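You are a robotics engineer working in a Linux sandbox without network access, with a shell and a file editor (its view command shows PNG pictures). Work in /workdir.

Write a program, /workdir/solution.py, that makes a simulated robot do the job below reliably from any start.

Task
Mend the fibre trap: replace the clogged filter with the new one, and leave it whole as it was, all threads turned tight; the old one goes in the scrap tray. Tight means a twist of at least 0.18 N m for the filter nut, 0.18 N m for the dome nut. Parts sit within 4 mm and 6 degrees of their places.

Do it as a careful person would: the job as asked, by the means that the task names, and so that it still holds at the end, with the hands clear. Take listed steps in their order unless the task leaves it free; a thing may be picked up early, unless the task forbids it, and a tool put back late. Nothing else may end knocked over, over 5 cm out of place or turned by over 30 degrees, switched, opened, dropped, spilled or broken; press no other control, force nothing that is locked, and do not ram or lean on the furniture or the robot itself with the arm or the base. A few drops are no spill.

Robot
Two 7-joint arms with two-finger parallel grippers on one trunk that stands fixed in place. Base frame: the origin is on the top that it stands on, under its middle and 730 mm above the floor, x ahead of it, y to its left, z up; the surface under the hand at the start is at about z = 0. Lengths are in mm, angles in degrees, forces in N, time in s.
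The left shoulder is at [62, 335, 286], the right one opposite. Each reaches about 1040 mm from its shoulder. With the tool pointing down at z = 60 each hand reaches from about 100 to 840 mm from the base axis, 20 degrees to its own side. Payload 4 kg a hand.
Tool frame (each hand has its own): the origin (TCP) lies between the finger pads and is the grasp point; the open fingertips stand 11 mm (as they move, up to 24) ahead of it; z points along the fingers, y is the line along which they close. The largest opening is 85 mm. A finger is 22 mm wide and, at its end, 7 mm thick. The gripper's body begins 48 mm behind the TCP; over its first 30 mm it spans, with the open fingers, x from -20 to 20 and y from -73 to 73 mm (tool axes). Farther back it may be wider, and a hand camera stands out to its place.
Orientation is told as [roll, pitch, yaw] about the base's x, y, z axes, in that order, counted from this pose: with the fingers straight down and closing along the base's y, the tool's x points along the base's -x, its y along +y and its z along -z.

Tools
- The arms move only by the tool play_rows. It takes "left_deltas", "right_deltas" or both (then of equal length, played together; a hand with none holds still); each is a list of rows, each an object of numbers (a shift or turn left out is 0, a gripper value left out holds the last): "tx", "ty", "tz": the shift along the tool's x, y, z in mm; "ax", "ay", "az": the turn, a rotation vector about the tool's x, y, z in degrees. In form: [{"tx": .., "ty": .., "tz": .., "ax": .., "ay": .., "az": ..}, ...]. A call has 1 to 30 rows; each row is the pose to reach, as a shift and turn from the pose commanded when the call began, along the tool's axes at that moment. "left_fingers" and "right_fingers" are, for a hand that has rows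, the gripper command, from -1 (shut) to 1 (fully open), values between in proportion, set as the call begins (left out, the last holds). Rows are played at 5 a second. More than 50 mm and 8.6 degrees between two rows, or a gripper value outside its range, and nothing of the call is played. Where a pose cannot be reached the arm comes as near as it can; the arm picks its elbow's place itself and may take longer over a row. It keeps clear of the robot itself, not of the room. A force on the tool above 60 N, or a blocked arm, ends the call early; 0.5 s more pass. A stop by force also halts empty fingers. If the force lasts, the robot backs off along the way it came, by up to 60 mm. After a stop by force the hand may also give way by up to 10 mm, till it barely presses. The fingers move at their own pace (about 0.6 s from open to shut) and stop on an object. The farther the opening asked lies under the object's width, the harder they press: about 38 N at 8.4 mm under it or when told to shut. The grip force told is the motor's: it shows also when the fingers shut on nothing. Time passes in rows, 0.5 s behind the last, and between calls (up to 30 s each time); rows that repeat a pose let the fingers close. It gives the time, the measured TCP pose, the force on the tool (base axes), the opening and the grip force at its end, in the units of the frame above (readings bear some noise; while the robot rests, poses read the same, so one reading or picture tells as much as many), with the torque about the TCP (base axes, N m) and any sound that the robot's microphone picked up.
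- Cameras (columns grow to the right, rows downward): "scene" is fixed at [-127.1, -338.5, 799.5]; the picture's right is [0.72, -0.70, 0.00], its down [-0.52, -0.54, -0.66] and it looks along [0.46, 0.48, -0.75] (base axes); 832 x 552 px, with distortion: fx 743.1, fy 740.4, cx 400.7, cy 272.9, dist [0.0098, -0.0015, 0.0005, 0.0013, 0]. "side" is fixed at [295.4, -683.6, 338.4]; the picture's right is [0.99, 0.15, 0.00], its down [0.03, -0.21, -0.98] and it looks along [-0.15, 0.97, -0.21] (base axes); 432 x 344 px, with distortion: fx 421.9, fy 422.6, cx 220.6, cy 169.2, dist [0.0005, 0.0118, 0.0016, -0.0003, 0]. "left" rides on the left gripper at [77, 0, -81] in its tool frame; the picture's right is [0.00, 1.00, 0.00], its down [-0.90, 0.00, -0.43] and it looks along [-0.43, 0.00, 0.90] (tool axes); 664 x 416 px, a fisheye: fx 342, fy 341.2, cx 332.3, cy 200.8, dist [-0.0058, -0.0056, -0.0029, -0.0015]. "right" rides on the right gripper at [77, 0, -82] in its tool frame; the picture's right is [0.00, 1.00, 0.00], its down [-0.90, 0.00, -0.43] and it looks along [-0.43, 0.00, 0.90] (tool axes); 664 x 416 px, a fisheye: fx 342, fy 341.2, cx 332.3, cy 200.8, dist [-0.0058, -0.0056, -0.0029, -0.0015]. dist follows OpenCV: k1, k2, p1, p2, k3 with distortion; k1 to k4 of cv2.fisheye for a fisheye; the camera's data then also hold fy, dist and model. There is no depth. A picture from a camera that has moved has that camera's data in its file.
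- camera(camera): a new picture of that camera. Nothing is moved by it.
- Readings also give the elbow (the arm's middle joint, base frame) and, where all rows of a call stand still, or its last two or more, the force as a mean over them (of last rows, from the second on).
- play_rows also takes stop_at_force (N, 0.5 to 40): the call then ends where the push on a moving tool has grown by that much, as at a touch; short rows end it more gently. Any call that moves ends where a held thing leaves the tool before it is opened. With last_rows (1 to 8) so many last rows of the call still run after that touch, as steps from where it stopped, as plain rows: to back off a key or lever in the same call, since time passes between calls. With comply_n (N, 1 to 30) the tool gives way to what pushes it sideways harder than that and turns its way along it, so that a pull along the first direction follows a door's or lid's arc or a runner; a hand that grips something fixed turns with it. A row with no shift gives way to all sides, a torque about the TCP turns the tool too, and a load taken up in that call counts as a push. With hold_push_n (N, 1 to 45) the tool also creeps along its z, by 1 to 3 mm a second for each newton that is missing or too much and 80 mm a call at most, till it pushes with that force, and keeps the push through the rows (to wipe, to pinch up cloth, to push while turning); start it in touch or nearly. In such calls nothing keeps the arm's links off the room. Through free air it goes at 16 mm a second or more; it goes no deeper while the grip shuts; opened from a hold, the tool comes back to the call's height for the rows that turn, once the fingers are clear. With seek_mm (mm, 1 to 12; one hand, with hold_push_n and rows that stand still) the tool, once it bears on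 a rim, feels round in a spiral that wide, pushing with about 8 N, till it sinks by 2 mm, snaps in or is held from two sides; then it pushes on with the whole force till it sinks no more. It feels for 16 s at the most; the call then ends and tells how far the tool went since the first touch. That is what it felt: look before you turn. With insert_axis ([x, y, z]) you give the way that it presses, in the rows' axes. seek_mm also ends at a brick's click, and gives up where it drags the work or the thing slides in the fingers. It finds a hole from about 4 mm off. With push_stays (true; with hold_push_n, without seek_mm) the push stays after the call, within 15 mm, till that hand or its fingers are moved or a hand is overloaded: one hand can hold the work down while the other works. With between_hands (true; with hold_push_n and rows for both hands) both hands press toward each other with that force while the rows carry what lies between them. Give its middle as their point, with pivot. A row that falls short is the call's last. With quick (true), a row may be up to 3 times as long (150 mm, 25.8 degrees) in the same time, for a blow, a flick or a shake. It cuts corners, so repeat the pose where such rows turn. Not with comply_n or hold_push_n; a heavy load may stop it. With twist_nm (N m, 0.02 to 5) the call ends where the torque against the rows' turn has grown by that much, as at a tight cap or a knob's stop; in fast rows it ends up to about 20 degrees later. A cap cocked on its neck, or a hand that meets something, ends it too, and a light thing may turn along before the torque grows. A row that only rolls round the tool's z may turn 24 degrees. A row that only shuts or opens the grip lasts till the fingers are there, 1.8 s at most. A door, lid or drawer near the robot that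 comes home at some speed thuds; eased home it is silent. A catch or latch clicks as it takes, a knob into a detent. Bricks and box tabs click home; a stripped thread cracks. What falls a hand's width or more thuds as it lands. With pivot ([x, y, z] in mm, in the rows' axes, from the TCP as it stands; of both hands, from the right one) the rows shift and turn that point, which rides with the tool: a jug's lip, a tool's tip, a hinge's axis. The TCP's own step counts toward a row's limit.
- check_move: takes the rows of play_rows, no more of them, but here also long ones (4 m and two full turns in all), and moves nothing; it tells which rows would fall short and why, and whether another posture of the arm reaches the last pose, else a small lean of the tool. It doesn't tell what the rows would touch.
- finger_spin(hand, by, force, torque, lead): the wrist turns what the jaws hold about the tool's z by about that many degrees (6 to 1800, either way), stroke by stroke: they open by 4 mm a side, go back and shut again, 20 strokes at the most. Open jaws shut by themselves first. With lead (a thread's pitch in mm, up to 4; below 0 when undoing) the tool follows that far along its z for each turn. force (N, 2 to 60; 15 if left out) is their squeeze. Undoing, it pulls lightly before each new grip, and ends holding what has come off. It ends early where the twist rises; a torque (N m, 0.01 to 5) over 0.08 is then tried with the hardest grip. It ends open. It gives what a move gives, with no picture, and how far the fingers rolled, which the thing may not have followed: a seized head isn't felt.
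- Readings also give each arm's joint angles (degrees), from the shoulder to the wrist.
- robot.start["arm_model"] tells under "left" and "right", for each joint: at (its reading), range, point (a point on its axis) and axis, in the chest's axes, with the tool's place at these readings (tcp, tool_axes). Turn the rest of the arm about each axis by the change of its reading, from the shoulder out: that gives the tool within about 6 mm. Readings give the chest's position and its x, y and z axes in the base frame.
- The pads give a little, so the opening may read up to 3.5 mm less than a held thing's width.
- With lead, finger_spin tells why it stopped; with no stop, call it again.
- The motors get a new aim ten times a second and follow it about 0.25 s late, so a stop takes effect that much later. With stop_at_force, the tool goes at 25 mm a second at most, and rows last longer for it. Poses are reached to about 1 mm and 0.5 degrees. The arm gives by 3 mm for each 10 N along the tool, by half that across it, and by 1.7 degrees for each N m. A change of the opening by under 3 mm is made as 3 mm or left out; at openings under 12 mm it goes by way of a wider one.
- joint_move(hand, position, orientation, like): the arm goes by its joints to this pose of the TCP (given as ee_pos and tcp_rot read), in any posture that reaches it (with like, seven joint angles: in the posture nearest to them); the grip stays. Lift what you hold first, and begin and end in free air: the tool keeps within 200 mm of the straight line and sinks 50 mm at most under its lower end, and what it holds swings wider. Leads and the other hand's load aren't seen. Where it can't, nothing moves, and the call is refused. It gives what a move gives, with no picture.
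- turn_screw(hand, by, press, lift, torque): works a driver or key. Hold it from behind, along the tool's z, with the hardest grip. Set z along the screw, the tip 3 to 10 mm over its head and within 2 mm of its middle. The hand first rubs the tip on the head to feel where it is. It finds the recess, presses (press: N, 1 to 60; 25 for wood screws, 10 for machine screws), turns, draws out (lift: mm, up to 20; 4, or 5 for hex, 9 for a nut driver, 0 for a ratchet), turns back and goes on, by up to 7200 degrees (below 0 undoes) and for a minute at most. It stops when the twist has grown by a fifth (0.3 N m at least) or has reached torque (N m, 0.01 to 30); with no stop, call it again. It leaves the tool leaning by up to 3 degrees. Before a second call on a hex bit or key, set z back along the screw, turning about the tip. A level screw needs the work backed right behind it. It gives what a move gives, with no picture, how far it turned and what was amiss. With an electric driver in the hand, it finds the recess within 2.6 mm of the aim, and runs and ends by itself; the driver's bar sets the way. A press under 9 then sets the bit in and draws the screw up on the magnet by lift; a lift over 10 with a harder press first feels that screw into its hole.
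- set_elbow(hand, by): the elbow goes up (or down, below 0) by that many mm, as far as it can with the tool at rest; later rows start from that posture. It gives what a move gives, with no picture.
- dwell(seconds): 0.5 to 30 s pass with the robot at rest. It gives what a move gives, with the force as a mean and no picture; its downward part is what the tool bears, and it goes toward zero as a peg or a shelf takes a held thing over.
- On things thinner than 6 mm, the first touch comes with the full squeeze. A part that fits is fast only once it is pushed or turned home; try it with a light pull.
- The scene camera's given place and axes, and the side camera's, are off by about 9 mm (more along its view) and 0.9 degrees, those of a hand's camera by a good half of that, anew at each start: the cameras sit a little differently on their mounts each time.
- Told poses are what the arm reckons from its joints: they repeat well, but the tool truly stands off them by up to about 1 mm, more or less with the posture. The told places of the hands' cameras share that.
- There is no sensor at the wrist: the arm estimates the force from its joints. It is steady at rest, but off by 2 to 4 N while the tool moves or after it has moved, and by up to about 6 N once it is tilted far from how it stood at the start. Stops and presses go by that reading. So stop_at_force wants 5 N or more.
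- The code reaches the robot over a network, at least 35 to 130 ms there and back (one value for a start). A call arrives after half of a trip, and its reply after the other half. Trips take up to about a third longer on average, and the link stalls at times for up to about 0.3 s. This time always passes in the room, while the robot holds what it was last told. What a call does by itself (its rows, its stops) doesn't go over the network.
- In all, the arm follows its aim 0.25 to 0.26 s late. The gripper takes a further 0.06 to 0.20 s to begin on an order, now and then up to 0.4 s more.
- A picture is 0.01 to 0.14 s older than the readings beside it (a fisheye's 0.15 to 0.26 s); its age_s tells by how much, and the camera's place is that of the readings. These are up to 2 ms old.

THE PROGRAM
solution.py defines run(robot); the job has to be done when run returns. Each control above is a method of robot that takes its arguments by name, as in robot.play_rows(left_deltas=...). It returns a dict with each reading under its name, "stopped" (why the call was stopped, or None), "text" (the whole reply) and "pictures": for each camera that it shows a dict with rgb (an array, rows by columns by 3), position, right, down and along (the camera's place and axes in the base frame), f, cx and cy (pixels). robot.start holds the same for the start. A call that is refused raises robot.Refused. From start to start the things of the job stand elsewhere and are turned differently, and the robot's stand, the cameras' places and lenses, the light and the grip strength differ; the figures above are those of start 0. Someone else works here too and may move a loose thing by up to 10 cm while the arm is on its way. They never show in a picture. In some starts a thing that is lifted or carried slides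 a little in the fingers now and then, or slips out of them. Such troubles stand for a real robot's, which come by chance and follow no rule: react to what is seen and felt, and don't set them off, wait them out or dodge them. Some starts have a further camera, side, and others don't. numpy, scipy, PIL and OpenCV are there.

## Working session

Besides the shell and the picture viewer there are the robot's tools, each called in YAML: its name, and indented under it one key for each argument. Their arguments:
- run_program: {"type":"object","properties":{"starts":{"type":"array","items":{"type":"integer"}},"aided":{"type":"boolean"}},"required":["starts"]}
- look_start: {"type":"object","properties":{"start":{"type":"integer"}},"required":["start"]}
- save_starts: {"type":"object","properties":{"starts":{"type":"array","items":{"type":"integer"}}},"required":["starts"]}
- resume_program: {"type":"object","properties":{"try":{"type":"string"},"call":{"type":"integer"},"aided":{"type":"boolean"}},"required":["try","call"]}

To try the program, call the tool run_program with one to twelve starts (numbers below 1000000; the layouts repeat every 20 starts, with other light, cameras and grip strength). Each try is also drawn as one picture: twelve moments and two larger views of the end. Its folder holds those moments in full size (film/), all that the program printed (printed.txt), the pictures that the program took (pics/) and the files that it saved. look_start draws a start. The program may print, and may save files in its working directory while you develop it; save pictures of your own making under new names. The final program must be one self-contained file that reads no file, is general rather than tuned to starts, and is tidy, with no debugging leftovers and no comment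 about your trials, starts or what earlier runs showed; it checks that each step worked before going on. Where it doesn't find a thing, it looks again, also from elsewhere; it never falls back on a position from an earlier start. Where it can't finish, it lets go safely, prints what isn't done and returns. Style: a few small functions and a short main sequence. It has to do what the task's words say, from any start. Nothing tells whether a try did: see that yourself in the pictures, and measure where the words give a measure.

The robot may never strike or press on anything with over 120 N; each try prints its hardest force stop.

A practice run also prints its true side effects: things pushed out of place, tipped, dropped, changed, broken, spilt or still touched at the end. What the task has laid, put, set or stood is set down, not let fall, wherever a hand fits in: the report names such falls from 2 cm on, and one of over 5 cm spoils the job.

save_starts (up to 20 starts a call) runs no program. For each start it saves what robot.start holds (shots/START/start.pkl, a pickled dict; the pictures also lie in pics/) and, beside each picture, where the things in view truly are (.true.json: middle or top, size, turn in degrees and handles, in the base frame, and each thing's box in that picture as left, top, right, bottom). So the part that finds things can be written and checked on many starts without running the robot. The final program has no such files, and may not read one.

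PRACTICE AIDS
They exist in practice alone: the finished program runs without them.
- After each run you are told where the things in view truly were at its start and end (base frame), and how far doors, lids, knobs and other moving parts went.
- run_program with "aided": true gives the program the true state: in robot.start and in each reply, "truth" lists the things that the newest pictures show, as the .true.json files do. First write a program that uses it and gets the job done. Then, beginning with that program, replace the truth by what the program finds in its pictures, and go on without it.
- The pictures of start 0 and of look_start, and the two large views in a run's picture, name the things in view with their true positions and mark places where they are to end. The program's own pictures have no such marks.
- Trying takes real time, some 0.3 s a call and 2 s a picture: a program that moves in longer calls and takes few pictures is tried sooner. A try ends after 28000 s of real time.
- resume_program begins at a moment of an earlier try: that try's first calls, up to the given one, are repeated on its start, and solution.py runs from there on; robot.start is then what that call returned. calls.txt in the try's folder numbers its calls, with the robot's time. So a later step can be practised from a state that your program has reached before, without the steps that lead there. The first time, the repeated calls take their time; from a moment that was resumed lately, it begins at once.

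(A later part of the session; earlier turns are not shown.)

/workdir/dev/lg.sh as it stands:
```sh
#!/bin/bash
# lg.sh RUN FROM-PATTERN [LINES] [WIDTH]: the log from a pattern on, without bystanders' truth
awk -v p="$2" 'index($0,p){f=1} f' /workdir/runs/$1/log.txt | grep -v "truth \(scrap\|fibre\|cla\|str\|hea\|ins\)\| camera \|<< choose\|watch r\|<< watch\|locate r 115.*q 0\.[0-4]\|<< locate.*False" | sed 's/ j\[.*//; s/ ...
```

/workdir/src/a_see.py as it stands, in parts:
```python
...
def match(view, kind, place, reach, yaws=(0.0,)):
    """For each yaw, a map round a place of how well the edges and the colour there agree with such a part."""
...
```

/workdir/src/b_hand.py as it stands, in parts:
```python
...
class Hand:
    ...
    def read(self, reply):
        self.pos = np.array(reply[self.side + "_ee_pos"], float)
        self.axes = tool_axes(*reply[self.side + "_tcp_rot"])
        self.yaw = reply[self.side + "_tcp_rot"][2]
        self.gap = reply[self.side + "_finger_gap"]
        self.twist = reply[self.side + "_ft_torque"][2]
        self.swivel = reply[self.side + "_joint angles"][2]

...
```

View /workdir/runs/031_start26/film.png

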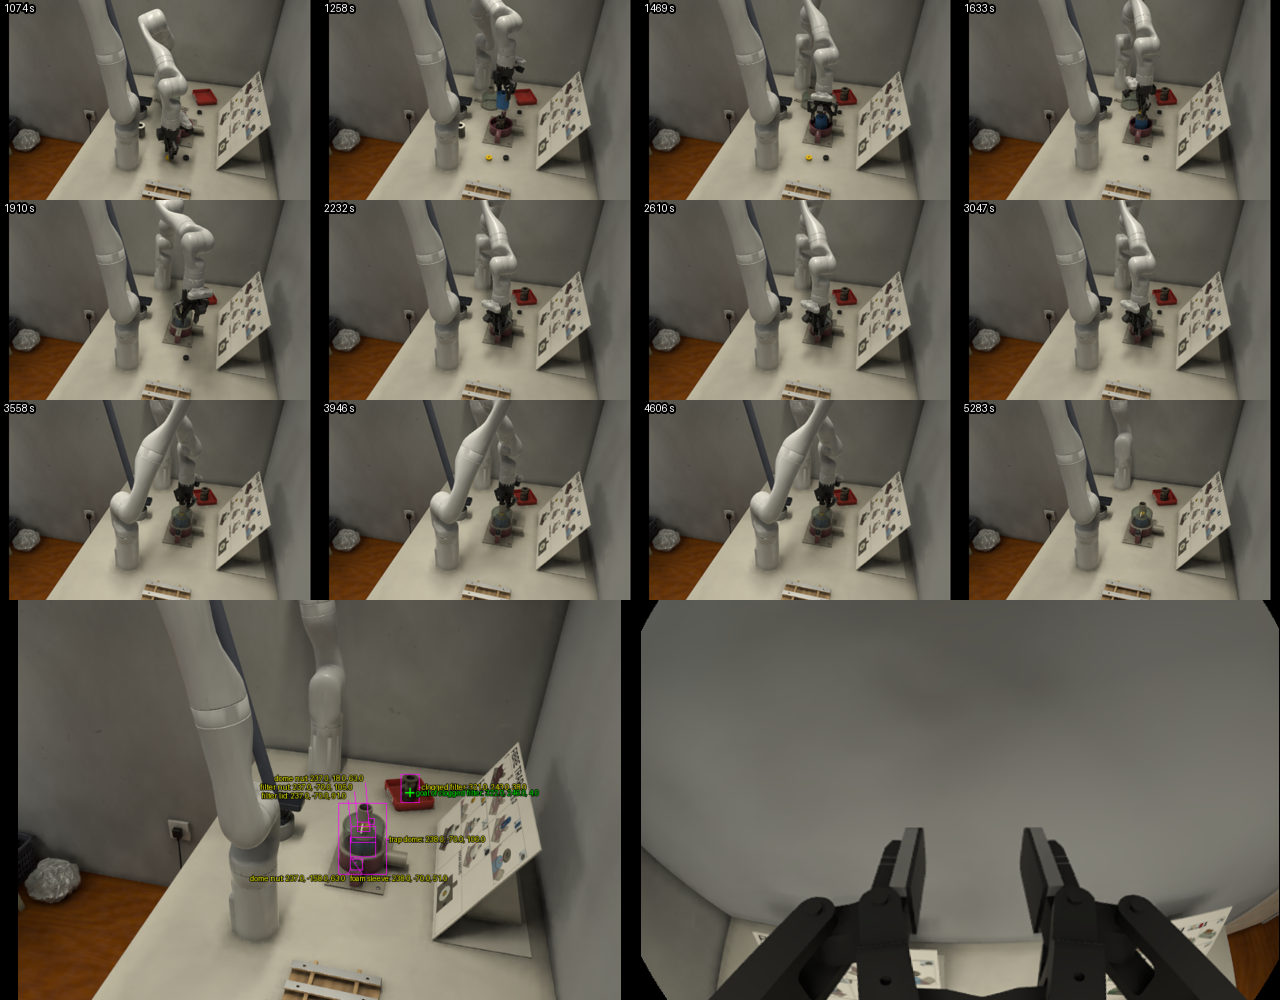

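```bash
cd /workdir && cat runs/031_start26/printed.txt | tail -5; dev/lg.sh 031_start26 ">> tighten" 60 170; echo ......; dev/lg.sh 031_start26 ">> tighten" 400 170 | sed -n 215,300p
```

```text
refit: the left dome nut does not get tight
refit: the left dome nut does not get tight
refit: the left dome nut does not get tight
Not done: refit left dome nut
calls 1903 t 5283.0 cpu 17
>> tighten . right dome nut @95
#96 t1963.1 L 3x[0.0, 0.0, -102.9, 0.0]  -> [236.3, -158.1, 215.3] [0.0, 0.0, 89.5] F[-0.5, 1.1, 0.1] Tz 0.02 gap 38.8/0.1
#97 t1964.2 L 3x[-87.9, -0.1, 0.3, 0.0]  -> [237.0, -69.9, 214.4] [0.0, 0.2, 89.4] F[1.1, -0.8, -0.2] Tz 0.17 gap 38.8/0.1
#98 t1965.6 L 4x[0.3, -0.2, -0.6, 29.5]  -> [237.8, -70.5, 215.3] [-0.2, 0.0, 60.1] F[-0.9, 0.7, -0.1] Tz 0.26 gap 38.8/0.0
#99 t1966.9 L 3x[76.2, -43.3, 0.0, 0.0]  -> [236.5, -158.6, 215.1] [-0.1, -0.1, 60.3] F[0.2, 1.7, -0.6] Tz -0.03 gap 38.8/0.0
>> straddle left right dome nut @99
#100 t1968.2 L 4x[-0.7, 0.4, 0.0, 0.0] {gap: 39.0} -> [236.7, -158.2, 215.3] [-0.1, 0.0, 60.3] F[0.2, 1.6, -0.9] Tz -0.02 gap 38.8/0.1
#101 t1972.8 L 20x[0.0, 0.0, 97.5, 0.0] {saf: 10.0} -> [236.9, -157.4, 117.6] [-0.1, 0.0, 60.3] F[0.3, 1.5, 0.9] Tz 0.25 gap 38.8/0.0
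#102 t1973.7 L 2x[0.5, 0.2, 9.8, 0.0] {saf: 10.0} -> [236.0, -157.5, 107.4] [-0.1, 0.0, 60.3] F[-0.3, 1.3, 1.1] Tz 0.22 gap 38.8/0.1
   see DOME_NUT confirm r 8 [ 236.77 -157.67   62.  ] yaw -0.0 q 0.66 d [0.26 0.07 0.  ] err [-0.23  0.33  0.  ] tyaw -7.0 tilt 0
#105 t1975.5 L 1x[-0.1, -0.4, 0.0, 0.2]  -> [236.8, -157.8, 107.6] [-0.1, 0.0, 59.8] F[-1.3, 1.3, 0.3] Tz 0.1 gap 38.8/0.0
#106 t1977.3 L 6x[0.0, 0.0, 17.6, 0.0] {saf: 10.0} -> [236.3, -158.2, 89.8] [0.0, 0.0, 59.8] F[1.5, 0.3, 1.9] Tz 0.16 gap 38.8/0.0
#107 t1978.0 L 1x[-0.4, -0.1, 0.0, -0.1]  -> [237.7, -157.8, 90.4] [-0.1, 0.0, 59.8] F[1.0, 0.5, 1.6] Tz 0.17 gap 38.8/0.0
#108 t1978.8 L 1x[0.2, 0.5, 0.0, -0.1]  -> [236.1, -156.9, 90.3] [-0.1, 0.0, 59.8] F[1.3, 0.5, 1.0] Tz 0.2 gap 38.8/0.1
#109 t1979.5 L 1x[0.2, -0.6, 0.0, -0.1]  -> [236.4, -158.4, 90.2] [-0.1, 0.0, 60.3] F[0.5, 0.7, 1.0] Tz 0.13 gap 38.8/0.1
#110 t1980.3 L 1x[-0.5, 0.0, 0.0, 0.2]  -> [237.5, -157.8, 90.2] [-0.1, 0.0, 60.3] F[0.1, 0.4, 0.7] Tz 0.12 gap 38.8/0.0
#111 t1981.0 L 1x[0.2, 0.4, 0.0, 0.2]  -> [237.1, -157.1, 90.0] [-0.1, 0.0, 59.8] F[0.5, 0.2, 0.1] Tz 0.04 gap 38.8/0.1
#112 t1981.8 L 1x[0.4, 0.0, 0.0, -0.1]  -> [236.5, -158.1, 90.2] [-0.1, 0.0, 59.8] F[0.3, 0.5, 0.3] Tz 0.03 gap 38.8/0.1
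#113 t1982.6 L 1x[-0.3, -0.0, 0.0, -0.1]  -> [236.5, -157.9, 90.0] [-0.1, 0.0, 59.8] F[0.2, 0.5, 0.4] Tz 0.04 gap 38.8/0.1
#114 t1983.5 L 2x[0.0, 0.0, 6.0, 0.0] {saf: 10.0} -> [236.3, -157.8, 83.9] [-0.1, 0.0, 59.8] F[0.0, -0.1, 0.7] Tz 0.14 gap 38.8/0.0
#115 t1985.7 L 8x[0.2, -0.1, 0.2, -60.0]  -> [236.4, -158.1, 83.9] [0.1, 0.1, 120.1] F[0.4, 0.7, -0.1] Tz 0.11 gap 38.8/0.1
#116 t1989.6 L 11x[0.0, 0.0, 0.0, 60.0] {gap: 21.0} -> [236.6, -157.9, 83.7] [0.2, 0.0, 60.1] F[0.3, -0.3, -1.0] Tz 0.11 gap 25.6/19.7
#117 t1990.5 L 2x[0.0, 0.0, 0.0, 0.0] {gap: 21.0} -> [236.6, -157.9, 83.7] [0.2, 0.0, 60.1] F[0.2, -0.2, -0.8] Tz 0.11 gap 25.6/19.3
#118 t1992.4 L 2x[0.0, 0.0, 0.0, 0.0] {gap: 39.0} -> [236.6, -157.8, 84.4] [0.2, 0.0, 60.1] F[0.2, 0.7, -0.6] Tz 0.03 gap 39.6/0.0
<< turn_nut left right dome nut 60.00 21 = 0.08 cpu 0.0
#119 t1994.6 L 8x[0.0, 0.0, 0.0, -60.0]  -> [237.0, -157.7, 84.2] [0.3, 0.0, 119.9] F[-0.2, 0.3, -0.1] Tz 0.05 gap 39.6/0.2
#120 t1997.7 L 11x[0.0, 0.0, 0.0, 60.0] {gap: 21.0} -> [236.7, -157.9, 84.0] [0.2, 0.0, 59.8] F[0.2, 0.4, -0.6] Tz 0.27 gap 25.6/19.0
#121 t1998.7 L 2x[0.0, 0.0, 0.0, 0.0] {gap: 21.0} -> [236.7, -157.9, 84.0] [0.2, 0.0, 59.8] F[0.3, 0.3, -0.6] Tz 0.23 gap 25.6/19.1
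#122 t1999.8 L 2x[0.0, 0.0, 0.0, 0.0] {gap: 39.0} -> [236.7, -157.9, 84.0] [0.2, 0.0, 59.8] F[0.6, 0.5, -0.5] Tz 0.27 gap 39.6/0.0
<< turn_nut left right dome nut 60.00 21 = -0.04 cpu 0.0
#123 t2001.9 L 8x[0.0, 0.0, 0.0, -60.0]  -> [236.6, -157.5, 84.3] [0.0, 0.0, 120.0] F[1.2, 1.2, 0.1] Tz 0.11 gap 39.6/0.2
#124 t2005.3 L 11x[0.0, 0.0, 0.0, 60.0] {gap: 21.0} -> [236.8, -157.7, 84.3] [0.1, 0.0, 59.9] F[-0.7, 0.5, -0.4] Tz 0.03 gap 24.0/19.3
      truth dome nut [237.0, -158.0, 68.0] yaw 173.0 tilt 0 [61.0, 76.0]
#125 t2006.3 L 2x[0.0, 0.0, 0.0, 0.0] {gap: 21.0} -> [236.8, -157.7, 84.3] [0.1, 0.0, 60.0] F[-0.6, 0.6, -0.3] Tz -0.02 gap 24.0/20.0
#126 t2007.5 L 2x[0.0, 0.0, 0.0, 0.0] {gap: 39.0} -> [236.8, -157.7, 84.3] [0.1, -0.1, 60.0] F[-0.5, 0.5, -0.3] Tz 0.01 gap 39.2/0.0
<< turn_nut left right dome nut 60.00 21 = -0.03 cpu 0.0
#127 t2009.7 L 8x[0.0, 0.0, 0.0, -60.0]  -> [236.7, -157.6, 84.0] [0.0, 0.2, 120.2] F[0.3, 0.6, 0.6] Tz 0.19 gap 39.2/0.1
#128 t2012.6 L 11x[0.0, 0.0, 0.0, 60.0] {gap: 21.0} -> [236.8, -157.7, 83.8] [0.2, 0.1, 59.7] F[-0.5, -0.1, 0.2] Tz 0.13 gap 25.6/19.5
#129 t2013.5 L 2x[0.0, 0.0, 0.0, 0.0] {gap: 21.0} -> [236.8, -157.7, 83.8] [0.2, 0.1, 59.7] F[-0.2, -0.2, 0.5] Tz 0.11 gap 25.6/19.2
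#130 t2014.7 L 2x[0.0, 0.0, 0.0, 0.0] {gap: 39.0} -> [236.8, -157.7, 83.8] [0.2, 0.1, 59.7] F[-0.5, 0.0, 0.5] Tz 0.14 gap 39.6/0.1
<< turn_nut left right dome nut 60.00 21 = -0.03 cpu 0.0
#131 t2017.0 L 8x[0.0, 0.0, 0.0, -60.0]  -> [235.9, -157.4, 83.5] [0.2, 0.0, 120.3] F[-0.3, 0.1, -0.3] Tz 0.22 gap 39.6/0.0
#132 t2019.9 L 11x[0.0, 0.0, 0.0, 60.0] {gap: 21.0} -> [236.8, -157.3, 84.3] [0.2, 0.0, 60.1] F[0.1, -0.8, 0.6] Tz 0.12 gap 25.6/19.5
#133 t2020.8 L 2x[0.0, 0.0, 0.0, 0.0] {gap: 21.0} -> [236.8, -157.3, 84.3] [0.2, 0.0, 60.2] F[0.3, -0.8, 0.3] Tz 0.11 gap 25.6/19.3
#134 t2022.0 L 2x[0.0, 0.0, 0.0, 0.0] {gap: 39.0} -> [236.8, -157.3, 84.3] [0.2, 0.0, 60.2] F[-0.1, -0.7, 0.3] Tz 0.14 gap 39.6/0.0
<< turn_nut left right dome nut 60.00 21 = -0.03 cpu 0.0
#135 t2024.1 L 8x[0.0, 0.0, 0.0, -60.0]  -> [236.2, -157.8, 83.7] [0.1, 0.0, 120.1] F[-0.1, -0.4, 0.1] Tz 0.16 gap 39.6/0.1
#136 t2027.5 L 11x[0.0, 0.0, 0.0, 60.0] {gap: 21.0} -> [236.9, -157.6, 83.7] [0.1, 0.0, 60.1] F[-0.8, 0.4, 0.1] Tz 0.12 gap 24.0/19.5
#137 t2028.4 L 2x[0.0, 0.0, 0.0, 0.0] {gap: 21.0} -> [236.9, -157.6, 83.7] [0.1, 0.0, 60.2] F[-0.6, 0.5, -0.1] Tz 0.11 gap 24.0/19.2
#138 t2029.8 L 2x[0.0, 0.0, 0.0, 0.0] {gap: 39.0} -> [236.9, -157.5, 83.7] [0.1, 0.0, 60.2] F[-0.8, 0.4, 0.0] Tz 0.14 gap 39.2/0.0
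<< turn_nut left right dome nut 60.00 21 = -0.03 cpu 0.0
#139 t2031.9 L 8x[0.0, 0.0, 0.0, -60.0]  -> [236.4, -157.7, 84.2] [0.3, 0.1, 119.9] F[1.3, 0.6, 0.1] Tz 0.16 gap 39.2/0.0
#140 t2035.0 L 11x[0.0, 0.0, 0.0, 60.0] {gap: 21.0} -> [236.5, -157.8, 83.9] [0.1, 0.0, 60.1] F[0.2, 1.1, 0.3] Tz 0.25 gap 25.6/19.8
#141 t2036.0 L 2x[0.0, 0.0, 0.0, 0.0] {gap: 21.0} -> [236.5, -157.8, 83.9] [0.1, 0.0, 60.2] F[0.4, 0.9, 0.0] Tz 0.21 gap 25.6/19.0
#142 t2037.3 L 2x[0.0, 0.0, 0.0, 0.0] {gap: 39.0} -> [236.5, -157.7, 83.9] [0.1, 0.0, 60.2] F[0.5, 1.0, 0.1] Tz 0.25 gap 39.6/0.0
<< turn_nut left right dome nut 60.00 21 = -0.04 cpu 0.0
#143 t2039.5 L 8x[0.0, 0.0, 0.0, -60.0]  -> [236.8, -157.5, 83.7] [0.1, 0.1, 120.1] F[-0.2, 0.2, 0.2] Tz 0.14 gap 39.6/0.0
#144 t2042.4 L 11x[0.0, 0.0, 0.0, 60.0] {gap: 21.0} -> [236.7, -157.8, 83.7] [0.3, 0.0, 59.9] F[-0.4, 1.8, -0.3] Tz 0.33 gap 25.6/19.3
#145 t2043.4 L 2x[0.0, 0.0, 0.0, 0.0] {gap: 21.0} -> [236.7, -157.8, 83.7] [0.2, -0.1, 59.9] F[0.0, 1.5, -0.2] Tz 0.31 gap 25.6/19.1
#146 t2044.5 L 2x[0.0, 0.0, 0.0, 0.0] {gap: 39.0} -> [236.7, -157.8, 83.7] [0.2, -0.1, 59.9] F[0.2, 1.6, -0.4] Tz 0.33 gap 39.6/0.1
......
#266 t2272.5 L 2x[0.0, 0.0, 0.0, 0.0] {gap: 39.0} -> [236.9, -157.3, 83.8] [-0.1, -0.1, 59.9] F[-0.3, 0.6, -0.5] Tz 0.02 gap 39.2/0.0
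<< turn_nut left right dome nut 60.00 21 = -0.13 cpu 0.0
#267 t2274.7 L 8x[0.0, 0.0, 0.0, -60.0]  -> [236.6, -157.2, 83.9] [0.1, 0.0, 119.9] F[0.5, 0.6, 0.2] Tz 0.16 gap 39.2/0.1
#268 t2277.8 L 11x[0.0, 0.0, 0.0, 60.0] {gap: 21.0} -> [236.7, -157.7, 83.7] [-0.2, -0.1, 60.1] F[0.4, 1.9, 1.5] Tz 0.17 gap 25.2/17.2
#269 t2278.8 L 2x[0.0, 0.0, 0.0, 0.0] {gap: 21.0} -> [236.7, -157.7, 83.7] [-0.2, -0.1, 60.0] F[0.0, 2.0, 2.1] Tz 0.03 gap 25.2/19.5
#270 t2279.9 L 2x[0.0, 0.0, 0.0, 0.0] {gap: 39.0} -> [236.6, -157.7, 83.6] [-0.2, -0.1, 60.0] F[0.7, 1.3, 1.1] Tz 0.14 gap 39.2/0.2
<< turn_nut left right dome nut 60.00 21 = -0.11 cpu 0.0
#271 t2282.0 L 8x[0.0, 0.0, 0.0, -60.0]  -> [236.9, -157.4, 84.2] [0.2, 0.1, 120.1] F[-0.6, 0.5, -0.2] Tz 0.24 gap 39.2/0.1
#272 t2285.2 L 11x[0.0, 0.0, 0.0, 60.0] {gap: 21.0} -> [236.8, -157.4, 83.8] [-0.2, 0.1, 59.9] F[-0.7, 0.4, 0.1] Tz 0.3 gap 25.2/18.3
#273 t2286.1 L 2x[0.0, 0.0, 0.0, 0.0] {gap: 21.0} -> [236.8, -157.4, 83.8] [-0.1, 0.1, 59.8] F[-1.2, 0.6, 0.1] Tz 0.15 gap 25.2/17.9
#274 t2287.3 L 2x[0.0, 0.0, 0.0, 0.0] {gap: 39.0} -> [236.8, -157.4, 83.7] [-0.1, 0.1, 59.8] F[-1.1, 0.8, 0.1] Tz 0.25 gap 39.6/0.1
<< turn_nut left right dome nut 60.00 21 = -0.10 cpu 0.0
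#275 t2289.4 L 8x[0.0, 0.0, 0.0, -60.0]  -> [236.6, -157.1, 84.0] [0.1, -0.2, 120.3] F[0.3, 0.6, -1.0] Tz 0.1 gap 39.6/0.1
#276 t2292.6 L 11x[0.0, 0.0, 0.0, 60.0] {gap: 21.0} -> [236.1, -158.1, 84.2] [-0.2, -0.1, 59.9] F[0.0, -0.1, -0.6] Tz 0.1 gap 25.2/18.5
#277 t2293.5 L 2x[0.0, 0.0, 0.0, 0.0] {gap: 21.0} -> [236.2, -158.1, 84.2] [-0.2, -0.1, 60.0] F[-0.2, -0.6, -0.3] Tz 0.11 gap 25.2/18.2
#278 t2294.8 L 2x[0.0, 0.0, 0.0, 0.0] {gap: 39.0} -> [236.8, -157.3, 83.9] [-0.2, -0.1, 60.0] F[-0.1, 0.9, -0.5] Tz 0.03 gap 39.6/0.1
<< turn_nut left right dome nut 60.00 21 = 0.08 cpu 0.0
#279 t2297.0 L 8x[0.0, 0.0, 0.0, -60.0]  -> [236.7, -157.2, 84.4] [0.1, 0.0, 120.0] F[0.5, 0.2, 1.1] Tz 0.13 gap 39.6/0.1
#280 t2300.0 L 11x[0.0, 0.0, 0.0, 60.0] {gap: 21.0} -> [237.0, -157.2, 84.4] [0.0, 0.0, 60.1] F[0.4, 1.8, 1.4] Tz 0.26 gap 25.2/17.2
#281 t2300.9 L 2x[0.0, 0.0, 0.0, 0.0] {gap: 21.0} -> [237.0, -157.2, 84.4] [0.0, 0.0, 60.0] F[0.3, 0.6, 1.5] Tz 0.23 gap 25.2/19.6
#282 t2302.1 L 2x[0.0, 0.0, 0.0, 0.0] {gap: 39.0} -> [237.0, -157.2, 84.4] [0.0, 0.0, 60.0] F[0.3, 0.9, 1.5] Tz 0.29 gap 39.6/0.1
<< turn_nut left right dome nut 60.00 21 = -0.06 cpu 0.0
#283 t2304.2 L 8x[0.0, 0.0, 0.0, -60.0]  -> [236.8, -157.8, 83.8] [0.2, 0.1, 120.2] F[0.7, 0.7, 0.7] Tz 0.13 gap 39.6/0.1
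#284 t2307.4 L 11x[0.0, 0.0, 0.0, 60.0] {gap: 21.0} -> [236.4, -158.0, 83.9] [-0.1, 0.1, 59.9] F[-0.1, 1.2, 0.7] Tz 0.21 gap 25.2/17.0
#285 t2308.3 L 2x[0.0, 0.0, 0.0, 0.0] {gap: 21.0} -> [236.4, -157.9, 83.9] [0.0, 0.1, 59.8] F[0.2, 1.4, 0.5] Tz 0.02 gap 25.2/19.1
#286 t2309.5 L 2x[0.0, 0.0, 0.0, 0.0] {gap: 39.0} -> [236.4, -157.9, 83.9] [0.0, 0.1, 59.8] F[0.5, 1.6, 0.6] Tz 0.19 gap 39.6/0.0
<< turn_nut left right dome nut 60.00 21 = -0.17 cpu 0.0
#287 t2311.6 L 8x[0.0, 0.0, 0.0, -60.0]  -> [236.8, -158.0, 84.4] [-0.2, 0.0, 120.1] F[0.8, 0.9, -1.1] Tz 0.24 gap 39.6/0.0
#288 t2314.6 L 11x[0.0, 0.0, 0.0, 60.0] {gap: 21.0} -> [236.9, -157.5, 84.1] [0.1, 0.0, 60.2] F[0.7, -0.2, 0.5] Tz 0.18 gap 25.2/17.0
#289 t2315.5 L 2x[0.0, 0.0, 0.0, 0.0] {gap: 21.0} -> [237.0, -157.5, 84.1] [0.1, 0.0, 60.1] F[0.3, 0.2, 1.2] Tz 0.04 gap 25.2/19.4
#290 t2316.9 L 2x[0.0, 0.0, 0.0, 0.0] {gap: 39.0} -> [236.9, -157.5, 84.0] [0.1, 0.0, 60.1] F[0.6, -0.6, -0.1] Tz 0.16 gap 39.6/0.0
<< turn_nut left right dome nut 60.00 21 = -0.12 cpu 0.0
#291 t2319.1 L 8x[0.0, 0.0, 0.0, -60.0]  -> [236.9, -157.9, 84.3] [0.1, 0.0, 120.1] F[0.1, 0.9, 0.1] Tz 0.14 gap 39.6/0.1
#292 t2322.3 L 11x[0.0, 0.0, 0.0, 60.0] {gap: 21.0} -> [236.3, -157.9, 84.1] [0.0, 0.1, 59.9] F[-0.1, 0.8, -0.3] Tz 0.19 gap 25.2/18.8
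#293 t2323.3 L 2x[0.0, 0.0, 0.0, 0.0] {gap: 21.0} -> [236.3, -157.9, 84.1] [0.0, 0.1, 59.8] F[-0.2, 1.1, 0.0] Tz 0.02 gap 25.2/17.7
#294 t2324.6 L 2x[0.0, 0.0, 0.0, 0.0] {gap: 39.0} -> [236.3, -157.8, 84.1] [0.0, 0.1, 59.8] F[-0.2, 1.0, -0.7] Tz 0.18 gap 39.6/0.1
<< turn_nut left right dome nut 60.00 21 = -0.16 cpu 0.0
#295 t2326.8 L 8x[0.0, 0.0, 0.0, -60.0]  -> [237.2, -157.5, 84.3] [0.2, 0.1, 120.1] F[-1.1, 0.4, -0.4] Tz 0.11 gap 39.6/0.0
#296 t2329.9 L 11x[0.0, 0.0, 0.0, 60.0] {gap: 21.0} -> [236.5, -157.8, 84.2] [-0.3, 0.0, 60.2] F[-0.5, -0.1, 0.1] Tz 0.18 gap 25.2/17.3
#297 t2330.8 L 2x[0.0, 0.0, 0.0, 0.0] {gap: 21.0} -> [236.5, -157.8, 84.2] [-0.3, 0.0, 60.1] F[-0.2, 0.6, 0.7] Tz 0.06 gap 25.2/19.8
#298 t2332.0 L 2x[0.0, 0.0, 0.0, 0.0] {gap: 39.0} -> [236.6, -157.8, 84.1] [0.0, -0.3, 60.1] F[-0.1, 0.7, -0.2] Tz 0.21 gap 39.6/0.0
<< turn_nut left right dome nut 60.00 21 = -0.15 cpu 0.0
#299 t2334.2 L 8x[0.0, 0.0, 0.0, -60.0]  -> [236.6, -157.4, 84.0] [0.0, 0.1, 120.0] F[-0.5, 1.2, 0.8] Tz 0.08 gap 39.6/0.2
#300 t2337.3 L 11x[0.0, 0.0, 0.0, 60.0] {gap: 21.0} -> [236.6, -157.9, 83.7] [-0.2, 0.0, 60.0] F[-0.5, 0.5, 0.2] Tz 0.17 gap 25.6/18.7
#301 t2338.3 L 2x[0.0, 0.0, 0.0, 0.0] {gap: 21.0} -> [236.6, -157.9, 83.7] [-0.1, 0.0, 60.0] F[0.0, 0.1, 0.2] Tz 0.24 gap 25.2/19.0
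#302 t2339.4 L 2x[0.0, 0.0, 0.0, 0.0] {gap: 39.0} -> [236.6, -157.8, 83.6] [-0.1, 0.0, 60.0] F[-0.3, 0.3, 0.1] Tz 0.19 gap 39.6/0.0
<< turn_nut left right dome nut 60.00 21 = 0.05 cpu 0.0
#303 t2341.6 L 8x[0.0, 0.0, 0.0, -60.0]  -> [236.3, -157.6, 84.0] [0.1, 0.1, 120.0] F[-0.1, 1.2, 0.7] Tz 0.26 gap 39.6/0.0
#304 t2344.7 L 11x[0.0, 0.0, 0.0, 60.0] {gap: 21.0} -> [236.9, -157.4, 83.7] [-0.1, 0.0, 60.1] F[0.1, 1.9, -0.5] Tz 0.21 gap 25.6/19.4
#305 t2345.7 L 2x[0.0, 0.0, 0.0, 0.0] {gap: 21.0} -> [236.9, -157.4, 83.7] [-0.1, 0.0, 60.1] F[0.0, 1.7, -0.8] Tz 0.05 gap 25.6/18.9
#306 t2346.8 L 2x[0.0, 0.0, 0.0, 0.0] {gap: 39.0} -> [236.9, -157.4, 83.7] [-0.1, 0.0, 60.1] F[-0.3, 1.9, -0.9] Tz 0.23 gap 39.6/0.0
<< turn_nut left right dome nut 60.00 21 = -0.18 cpu 0.0
#307 t2349.0 L 8x[0.0, 0.0, 0.0, -60.0]  -> [236.8, -157.4, 83.4] [0.0, 0.1, 119.9] F[-0.4, 0.0, 0.8] Tz 0.2 gap 39.6/0.0
#308 t2352.6 L 11x[0.0, 0.0, 0.0, 60.0] {gap: 21.0} -> [236.4, -157.7, 84.3] [-0.1, -0.2, 59.8] F[0.4, 0.7, -0.4] Tz 0.13 gap 25.6/17.3
#309 t2353.6 L 2x[0.0, 0.0, 0.0, 0.0] {gap: 21.0} -> [236.4, -157.7, 84.3] [-0.1, -0.2, 59.8] F[0.3, 0.3, -0.3] Tz 0.23 gap 25.6/17.4
#310 t2354.7 L 2x[0.0, 0.0, 0.0, 0.0] {gap: 39.0} -> [236.4, -157.7, 84.2] [-0.1, -0.2, 59.8] F[0.4, 0.5, -0.4] Tz 0.22 gap 38.8/0.1
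<< turn_nut left right dome nut 60.00 21 = 0.01 cpu 0.0
#311 t2356.8 L 8x[0.0, 0.0, 0.0, -60.0]  -> [236.5, -157.3, 84.1] [0.1, -0.1, 120.1] F[-1.1, 0.9, 0.3] Tz -0.01 gap 38.8/0.2
#312 t2360.0 L 11x[0.0, 0.0, 0.0, 60.0] {gap: 21.0} -> [236.6, -157.4, 84.0] [-0.1, -0.2, 60.1] F[0.8, 0.7, 0.3] Tz 0.19 gap 25.6/18.7
#313 t2360.9 L 2x[0.0, 0.0, 0.0, 0.0] {gap: 21.0} -> [236.6, -157.4, 84.0] [-0.1, -0.2, 60.1] F[0.7, 0.9, 0.6] Tz 0.08 gap 25.6/18.9
#314 t2362.1 L 2x[0.0, 0.0, 0.0, 0.0] {gap: 39.0} -> [236.6, -157.4, 84.0] [-0.1, -0.2, 60.1] F[0.8, 0.6, 0.3] Tz 0.13 gap 38.8/0.0
<< turn_nut left right dome nut 60.00 21 = -0.05 cpu 0.0
#315 t2364.2 L 8x[0.0, 0.0, 0.0, -60.0]  -> [236.6, -157.6, 83.9] [0.1, 0.0, 120.2] F[0.0, 1.1, -0.2] Tz 0.2 gap 38.8/0.2
#316 t2367.2 L 11x[0.0, 0.0, 0.0, 60.0] {gap: 21.0} -> [236.6, -157.5, 84.6] [0.0, 0.0, 60.2] F[0.7, 0.3, 0.0] Tz 0.27 gap 25.6/18.8
#317 t2368.1 L 2x[0.0, 0.0, 0.0, 0.0] {gap: 21.0} -> [236.6, -157.5, 84.6] [-0.1, 0.0, 60.0] F[-0.2, 0.9, 1.1] Tz 0.08 gap 25.6/18.5
#318 t2369.3 L 2x[0.0, 0.0, 0.0, 0.0] {gap: 39.0} -> [236.6, -157.5, 84.5] [-0.1, 0.0, 60.0] F[0.5, 0.6, -0.2] Tz 0.15 gap 38.8/0.1
<< turn_nut left right dome nut 60.00 21 = -0.07 cpu 0.0
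#319 t2371.4 L 8x[0.0, 0.0, 0.0, -60.0]  -> [236.4, -157.4, 84.3] [0.1, 0.1, 120.0] F[0.2, 0.6, -0.8] Tz -0.07 gap 38.8/0.1
#320 t2374.6 L 11x[0.0, 0.0, 0.0, 60.0] {gap: 21.0} -> [236.3, -157.8, 84.0] [-0.2, 0.0, 59.8] F[0.5, 1.2, 0.1] Tz 0.14 gap 25.6/17.7
#321 t2375.5 L 2x[0.0, 0.0, 0.0, 0.0] {gap: 21.0} -> [236.3, -157.8, 84.0] [-0.2, 0.0, 59.8] F[0.1, 0.6, -0.9] Tz 0.04 gap 25.6/17.1
#322 t2376.7 L 2x[0.0, 0.0, 0.0, 0.0] {gap: 39.0} -> [236.3, -157.8, 83.9] [-0.2, 0.0, 59.8] F[0.7, 1.0, -0.7] Tz 0.13 gap 38.8/0.0
<< turn_nut left right dome nut 60.00 21 = -0.09 cpu 0.0
#323 t2378.8 L 8x[0.0, 0.0, 0.0, -60.0]  -> [236.2, -157.5, 83.9] [0.1, 0.1, 120.2] F[0.5, 0.8, -0.1] Tz 0.1 gap 38.8/0.0
#324 t2382.0 L 11x[0.0, 0.0, 0.0, 60.0] {gap: 21.0} -> [236.4, -157.8, 84.6] [-0.1, 0.0, 59.8] F[-0.4, -0.3, -0.5] Tz 0.07 gap 25.6/18.5
#325 t2382.9 L 2x[0.0, 0.0, 0.0, 0.0] {gap: 21.0} -> [236.4, -157.8, 84.6] [-0.1, 0.0, 59.8] F[-0.4, -0.2, -0.4] Tz -0.1 gap 25.6/17.1
#326 t2384.1 L 2x[0.0, 0.0, 0.0, 0.0] {gap: 39.0} -> [236.4, -157.7, 84.6] [-0.1, 0.0, 59.8] F[0.0, 0.2, -0.5] Tz 0.02 gap 38.8/0.0
<< turn_nut left right dome nut 60.00 21 = -0.12 cpu 0.0
#327 t2386.2 L 8x[0.0, 0.0, 0.0, -60.0]  -> [236.7, -157.2, 83.4] [0.1, 0.2, 120.1] F[-0.3, 1.0, 0.5] Tz 0.03 gap 38.8/0.0
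#328 t2389.2 L 11x[0.0, 0.0, 0.0, 60.0] {gap: 21.0} -> [236.4, -157.6, 84.2] [-0.3, 0.0, 60.1] F[0.3, 0.5, -0.1] Tz 0.03 gap 25.6/19.2
#329 t2390.1 L 2x[0.0, 0.0, 0.0, 0.0] {gap: 21.0} -> [236.4, -157.6, 84.2] [-0.3, 0.0, 60.0] F[0.0, 1.1, 0.2] Tz -0.07 gap 25.6/18.2
#330 t2391.3 L 2x[0.0, 0.0, 0.0, 0.0] {gap: 39.0} -> [236.4, -157.6, 84.1] [-0.3, 0.0, 60.0] F[0.0, 1.3, 0.2] Tz 0.03 gap 38.8/0.0
<< turn_nut left right dome nut 60.00 21 = -0.10 cpu 0.0
#331 t2393.4 L 8x[0.0, 0.0, 0.0, -60.0]  -> [236.7, -157.3, 83.8] [0.0, 0.0, 119.9] F[0.7, 0.9, -0.3] Tz 0.17 gap 38.8/0.1
#332 t2397.8 L 11x[0.0, 0.0, 0.0, 60.0] {gap: 21.0} -> [236.7, -157.4, 83.7] [0.1, 0.1, 59.9] F[0.6, 1.0, -0.1] Tz 0.16 gap 25.6/19.1
#333 t2398.8 L 2x[0.0, 0.0, 0.0, 0.0] {gap: 21.0} -> [236.7, -157.4, 83.7] [0.1, 0.1, 59.9] F[0.6, 1.0, -0.3] Tz 0.1 gap 25.6/19.1
#334 t2400.7 L 2x[0.0, 0.0, 0.0, 0.0] {gap: 39.0} -> [236.7, -157.7, 83.7] [0.1, 0.1, 59.9] F[0.9, 0.2, 0.4] Tz 0.14 gap 38.8/0.1
```

```bash
cd /workdir && cat > dev/tw.py <<'EOF'
import re,sys
L=open(sys.argv[1]).read().split('\n')
buf=[];n=0
for l in L:
    m=re.match(r'#(\d+) t\S+ (\w) .*-> \[(.*?)\] \[(.*?)\] F\[(.*?)\] Tz (\S+) gap (\S+)/(\S+)',l)
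    if m: buf.append(m)
    if l.startswith('>> tighten') or l.startswith('!!'): print(l)
    if 'truth dome nut' in l or 'truth filter nut' in l: last=l.split('truth')[1]; print('     ',last) if len(sys.argv)>2 else 0
    if l.startswith('<< turn_nut'):
        a=l.split()
        b=buf[-4:]
        print(b[0][1], a[-6],a[-5],'Tz',*[x[6] for x in b],'yaw',*[x[4].split(',')[2] for x in b[1:]],'gap',b[1][7],b[1][8],b[2][7],b[2][8],'=',a[-3])
EOF
python3 dev/tw.py runs/031_start26/log.txt > /tmp/tw.txt; sed -n 30,45p /tmp/tw.txt; echo ...; sed -n 68,84p /tmp/tw.txt; echo ...; sed -n 104,175p /tmp/tw.txt
```

```text
227 60.00 21 Tz 0.11 0.19 0.21 0.25 yaw  59.9  60.1  60.1 gap 25.6 19.5 25.6 19.4 = -0.04
231 60.00 21 Tz 0.1 0.12 0.06 0.09 yaw  60.0  59.9  59.9 gap 24.0 19.8 24.0 20.1 = -0.03
235 60.00 21 Tz 0.14 0.2 0.21 0.22 yaw  60.0  60.1  60.1 gap 25.6 19.6 25.6 19.7 = -0.01
239 60.00 21 Tz 0.2 0.19 0.18 0.19 yaw  59.8  59.9  59.9 gap 25.6 19.8 25.6 19.5 = -0.01
243 60.00 21 Tz 0.2 0.1 0.09 0.02 yaw  60.1  60.1  60.1 gap 24.0 20.3 24.0 20.0 = 0.07
247 60.00 21 Tz 0.09 0.04 0.04 0.05 yaw  60.0  60.1  60.1 gap 25.6 19.1 25.6 19.7 = -0.01
251 60.00 21 Tz 0.28 0.25 0.22 0.23 yaw  59.9  60.0  60.0 gap 25.6 19.7 25.6 19.5 = -0.01
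255 60.00 21 Tz 0.12 0.33 0.1 0.1 yaw  60.2  60.1  60.1 gap 24.0 19.7 24.0 19.9 = 0.00
259 60.00 21 Tz 0.12 0.11 0.03 0.12 yaw  59.8  59.7  60.2 gap 25.2 17.4 25.2 19.4 = -0.09
263 60.00 21 Tz 0.19 0.03 -0.11 0.02 yaw  60.0  59.9  59.9 gap 25.2 17.4 25.2 20.0 = -0.13
267 60.00 21 Tz 0.16 0.17 0.03 0.14 yaw  60.1  60.0  60.0 gap 25.2 17.2 25.2 19.5 = -0.11
271 60.00 21 Tz 0.24 0.3 0.15 0.25 yaw  59.9  59.8  59.8 gap 25.2 18.3 25.2 17.9 = -0.10
275 60.00 21 Tz 0.1 0.1 0.11 0.03 yaw  59.9  60.0  60.0 gap 25.2 18.5 25.2 18.2 = 0.08
279 60.00 21 Tz 0.13 0.26 0.23 0.29 yaw  60.1  60.0  60.0 gap 25.2 17.2 25.2 19.6 = -0.06
283 60.00 21 Tz 0.13 0.21 0.02 0.19 yaw  59.9  59.8  59.8 gap 25.2 17.0 25.2 19.1 = -0.17
287 60.00 21 Tz 0.24 0.18 0.04 0.16 yaw  60.2  60.1  60.1 gap 25.2 17.0 25.2 19.4 = -0.12
...
!! refit the right dome nut does not get tight @374
>> tighten . right dome nut @376
392 60.00 21 Tz 0.05 0.16 0.13 0.29 yaw  59.8  59.8  59.8 gap 25.6 18.3 25.6 18.4 = -0.16
396 60.00 21 Tz 0.23 0.28 0.24 0.13 yaw  59.8  59.7  59.7 gap 25.6 17.9 25.6 18.0 = 0.11
400 60.00 21 Tz 0.16 0.22 0.14 0.14 yaw  59.9  59.9  59.9 gap 25.6 19.2 25.6 18.7 = 0.00
404 60.00 21 Tz 0.27 0.17 0.07 0.18 yaw  59.7  59.7  59.7 gap 25.6 18.3 25.6 18.6 = -0.11
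408 60.00 21 Tz 0.19 0.29 0.19 0.24 yaw  59.8  59.8  59.8 gap 25.6 17.9 25.6 18.1 = -0.05
412 60.00 21 Tz 0.05 0.15 0.0 0.17 yaw  59.6  59.6  59.6 gap 25.6 18.2 25.6 18.5 = -0.17
416 60.00 21 Tz 0.26 0.19 0.28 0.2 yaw  60.0  59.7  59.7 gap 26.0 19.9 25.6 20.4 = 0.08
420 60.00 21 Tz 0.29 0.34 0.34 0.15 yaw  59.8  59.8  59.8 gap 26.0 17.8 26.0 17.8 = 0.19
424 12 0 Tz 0.09 0.32 0.34 0.11 yaw  60.0  59.8  59.8 gap 26.0 33.6 26.0 33.8 = 0.23
428 12 0 Tz 0.1 0.27 0.29 0.14 yaw  59.9  59.7  59.7 gap 26.0 34.5 26.0 33.4 = 0.15
432 12 0 Tz 0.16 0.49 0.4 0.24 yaw  60.1  59.8  59.8 gap 26.0 34.0 26.0 33.6 = 0.16
436 12 0 Tz 0.07 0.23 -0.04 0.05 yaw  59.9  59.6  59.6 gap 26.0 33.6 26.0 34.0 = -0.09
440 60.00 21 Tz 0.32 0.1 0.11 0.07 yaw  59.9  59.9  59.9 gap 26.0 18.8 26.0 18.7 = 0.04
444 60.00 21 Tz 0.29 0.13 -0.04 0.05 yaw  59.8  59.8  59.8 gap 26.0 18.8 26.0 18.8 = -0.09
448 60.00 21 Tz 0.16 0.17 0.15 0.17 yaw  59.7  59.7  59.7 gap 26.0 19.6 26.0 19.4 = -0.02
...
528 60.00 21 Tz 0.22 0.29 0.23 0.15 yaw  60.0  59.9  59.9 gap 26.0 21.0 26.0 21.0 = 0.08
532 60.00 21 Tz 0.23 0.14 0.25 0.12 yaw  59.7  59.7  59.7 gap 26.0 20.8 26.0 20.3 = 0.13
536 12 0 Tz 0.18 0.52 0.32 0.19 yaw  60.3  60.1  59.6 gap 26.0 33.9 26.0 33.6 = 0.13
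540 12 0 Tz 0.15 0.48 0.36 0.15 yaw  60.3  60.0  59.7 gap 26.0 33.5 26.0 33.4 = 0.21
544 12 0 Tz 0.19 0.41 0.32 0.12 yaw  60.4  60.1  59.6 gap 26.0 33.5 26.0 34.0 = 0.20
548 12 0 Tz 0.18 0.33 0.16 0.1 yaw  60.3  60.0  59.5 gap 26.0 34.0 26.0 34.1 = 0.06
552 60.00 21 Tz 0.28 0.25 0.28 0.1 yaw  59.9  59.8  59.8 gap 26.0 20.4 26.0 19.5 = 0.18
556 12 0 Tz 0.21 0.46 0.34 0.13 yaw  60.4  60.1  59.6 gap 26.0 33.3 26.0 34.0 = 0.21
560 12 0 Tz 0.18 0.58 0.31 0.27 yaw  60.4  60.1  59.5 gap 26.0 33.0 26.0 33.5 = 0.04
564 60.00 21 Tz 0.24 0.29 0.27 0.16 yaw  60.0  59.9  59.9 gap 26.0 20.9 26.0 21.1 = 0.11
568 60.00 21 Tz 0.16 0.32 0.25 0.15 yaw  59.8  59.7  59.7 gap 26.0 20.9 26.0 20.2 = 0.10
572 60.00 21 Tz 0.21 0.22 0.19 0.14 yaw  59.7  59.7  59.7 gap 26.0 19.4 26.0 19.0 = 0.05
576 60.00 21 Tz 0.14 0.27 0.23 0.17 yaw  60.0  59.9  59.9 gap 26.0 20.5 26.0 21.1 = 0.06
580 60.00 21 Tz 0.21 0.38 0.33 0.24 yaw  60.1  60.0  59.5 gap 26.0 19.6 26.0 19.7 = 0.09
584 60.00 21 Tz 0.13 0.4 0.28 0.19 yaw  60.0  60.0  59.9 gap 26.0 20.8 26.0 21.1 = 0.09
588 60.00 21 Tz 0.18 0.26 0.28 0.18 yaw  60.1  60.0  59.5 gap 26.0 20.6 26.0 20.1 = 0.10
592 60.00 21 Tz 0.22 0.33 0.27 0.19 yaw  59.8  59.8  59.8 gap 26.0 20.7 26.0 20.6 = 0.08
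596 60.00 21 Tz 0.34 0.27 0.27 0.24 yaw  60.0  60.0  59.5 gap 26.0 18.5 26.0 19.3 = 0.03
600 60.00 21 Tz 0.08 0.1 0.1 0.0 yaw  60.0  59.9  59.9 gap 26.0 19.5 26.0 18.8 = 0.10
604 60.00 21 Tz 0.21 0.25 0.18 0.2 yaw  59.8  59.8  59.8 gap 26.0 19.3 26.0 19.6 = -0.02
608 60.00 21 Tz 0.13 0.21 0.22 0.15 yaw  59.9  59.8  59.8 gap 26.0 19.6 26.0 19.5 = 0.07
612 60.00 21 Tz 0.02 0.31 0.32 0.21 yaw  59.9  59.8  59.8 gap 25.6 20.7 26.0 20.1 = 0.11
616 60.00 21 Tz 0.18 0.41 0.35 0.27 yaw  60.0  59.9  59.9 gap 25.6 19.7 25.6 19.5 = 0.08
620 60.00 21 Tz 0.22 0.34 0.28 0.17 yaw  60.1  60.0  59.5 gap 25.6 20.9 25.6 20.6 = 0.11
624 60.00 21 Tz 0.24 0.22 0.19 0.13 yaw  60.0  60.0  59.5 gap 25.6 19.5 25.6 19.4 = 0.06
628 60.00 21 Tz 0.06 0.24 0.16 0.03 yaw  59.9  59.8  59.8 gap 25.6 20.2 25.6 20.4 = 0.13
632 12 0 Tz 0.25 0.5 0.49 0.2 yaw  60.4  60.1  59.6 gap 25.6 33.1 25.6 34.0 = 0.29
636 12 0 Tz 0.21 0.52 0.33 0.17 yaw  60.2  59.9  59.9 gap 25.6 33.5 25.6 34.2 = 0.16
640 12 0 Tz 0.2 0.53 0.46 0.22 yaw  60.4  60.1  59.6 gap 25.6 33.6 25.6 33.8 = 0.24
644 12 0 Tz 0.14 0.63 0.44 0.25 yaw  60.5  60.2  59.7 gap 25.6 33.3 25.6 33.3 = 0.19
648 12 0 Tz 0.14 0.5 0.34 0.05 yaw  60.4  60.1  59.6 gap 25.6 33.9 25.6 33.4 = 0.29
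!! tighten the right dome nut does not get tight @651
!! refit the right dome nut does not get tight @651
>> tighten . right dome nut @653
661 60.00 21 Tz 0.35 0.35 0.28 0.2 yaw  59.9  59.9  59.8 gap 25.6 19.1 25.6 19.2 = 0.08
665 60.00 21 Tz 0.24 0.32 0.28 0.08 yaw  60.1  60.0  59.5 gap 25.6 20.0 25.6 19.3 = 0.20
669 12 0 Tz 0.14 0.58 0.34 0.23 yaw  60.4  60.2  59.6 gap 25.6 33.6 25.6 33.7 = 0.11
673 60.00 21 Tz 0.29 0.46 0.4 0.33 yaw  60.1  60.0  59.5 gap 25.6 20.0 25.6 20.4 = 0.07
677 60.00 21 Tz 0.19 0.42 0.34 0.25 yaw  59.9  59.8  59.8 gap 25.6 19.9 25.6 19.9 = 0.09
681 60.00 21 Tz 0.19 0.49 0.41 0.28 yaw  60.2  60.2  59.7 gap 25.6 20.4 25.6 20.6 = 0.13
685 12 0 Tz 0.17 0.57 0.38 0.3 yaw  60.6  60.3  59.8 gap 25.6 34.4 25.6 33.9 = 0.08
689 60.00 21 Tz 0.24 0.37 0.34 0.24 yaw  59.8  59.8  59.8 gap 25.6 20.9 25.6 20.8 = 0.10
693 60.00 21 Tz 0.14 0.44 0.39 0.21 yaw  60.1  60.1  59.6 gap 25.6 20.9 25.6 20.4 = 0.18
697 12 0 Tz 0.07 0.52 0.29 0.18 yaw  60.4  60.1  59.6 gap 25.6 33.8 25.6 33.9 = 0.11
701 60.00 21 Tz 0.33 0.39 0.32 0.21 yaw  60.0  59.9  59.9 gap 25.6 20.5 25.6 20.8 = 0.11
705 60.00 21 Tz 0.22 0.22 0.18 0.06 yaw  60.2  60.1  59.6 gap 25.6 19.4 25.6 20.1 = 0.12
709 60.00 21 Tz 0.13 0.34 0.28 0.13 yaw  60.3  60.2  59.7 gap 25.2 20.8 25.2 20.6 = 0.15
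713 12 0 Tz 0.24 0.55 0.29 0.19 yaw  60.5  60.2  59.7 gap 25.2 33.0 25.2 33.5 = 0.10
717 60.00 21 Tz 0.17 0.36 0.32 0.17 yaw  60.0  59.9  59.9 gap 25.2 20.4 25.2 20.4 = 0.15
721 12 0 Tz 0.13 0.64 0.46 0.15 yaw  60.5  60.2  59.6 gap 25.2 33.8 25.2 34.0 = 0.31
725 12 0 Tz 0.07 0.82 0.65 0.4 yaw  60.6  60.3  59.8 gap 25.2 34.2 25.2 33.7 = 0.25
729 12 0 Tz 0.12 0.6 0.44 0.2 yaw  60.7  60.4  59.9 gap 25.2 33.1 25.2 33.8 = 0.24
733 12 0 Tz 0.01 0.66 0.4 0.2 yaw  60.6  60.3  59.8 gap 25.2 34.1 25.2 34.2 = 0.20
737 12 0 Tz 0.16 0.72 0.6 0.21 yaw  60.6  60.2  59.7 gap 25.2 33.7 25.2 34.5 = 0.39
741 12 0 Tz 0.25 0.6 0.34 0.07 yaw  60.5  60.1  59.6 gap 25.2 33.5 25.2 33.4 = 0.27
745 12 0 Tz 0.12 0.54 0.4 0.11 yaw  60.7  60.4  59.9 gap 24.8 33.9 25.2 34.1 = 0.29
749 12 0 Tz 0.2 0.53 0.43 0.09 yaw  60.8  60.3  59.8 gap 24.8 33.5 24.8 34.2 = 0.34
>> tighten . left dome nut @795
815 60.00 21 Tz 0.17 0.15 0.17 0.02 yaw  -120.4  -120.4  -120.4 gap 24.0 18.3 24.0 18.6 = 0.15
819 12 0 Tz 0.17 0.11 0.12 0.15 yaw  -120.0  -120.0  -120.2 gap 25.2 34.1 25.2 33.4 = -0.03
823 60.00 21 Tz -0.05 0.09 0.07 -0.03 yaw  -120.3  -120.3  -120.3 gap 25.6 19.3 25.6 19.8 = 0.10
827 60.00 21 Tz 0.05 0.1 0.11 0.22 yaw  -120.2  -120.2  -120.3 gap 24.4 18.7 24.4 18.5 = -0.11
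831 60.00 21 Tz 0.08 0.19 0.16 -0.04 yaw  -120.4  -120.4  -120.1 gap 25.6 19.2 25.6 19.4 = 0.20
835 12 0 Tz -0.13 -0.01 -0.04 -0.01 yaw  -120.1  -120.2  -120.2 gap 25.6 33.5 25.6 33.1 = -0.03
839 60.00 21 Tz 0.02 0.09 0.09 0.11 yaw  -120.4  -120.4  -120.4 gap 24.4 17.9 24.4 17.4 = -0.02
843 60.00 21 Tz -0.06 -0.01 -0.04 -0.09 yaw  -120.2  -120.3  -120.3 gap 25.6 19.3 25.6 19.3 = 0.05
847 60.00 21 Tz 0.0 0.07 0.08 0.1 yaw  -120.4  -120.4  -120.1 gap 25.6 19.8 25.6 19.4 = -0.02
851 60.00 21 Tz 0.04 0.04 0.04 0.04 yaw  -120.3  -120.3  -120.3 gap 24.0 18.6 24.0 19.3 = 0.00
855 60.00 21 Tz -0.03 0.04 0.04 0.11 yaw  -120.3  -120.3  -120.3 gap 25.6 19.0 25.6 19.3 = -0.07
859 60.00 21 Tz 0.08 0.16 0.16 0.03 yaw  -120.2  -120.2  -120.2 gap 25.6 19.1 25.6 19.3 = 0.13
863 12 0 Tz 0.06 0.08 0.1 0.12 yaw  -120.0  -120.0  -120.0 gap 24.0 34.0 24.0 33.6 = -0.02
867 60.00 21 Tz -0.02 0.03 0.0 0.13 yaw  -120.5  -120.6  -120.1 gap 25.6 18.9 25.6 19.4 = -0.13
```

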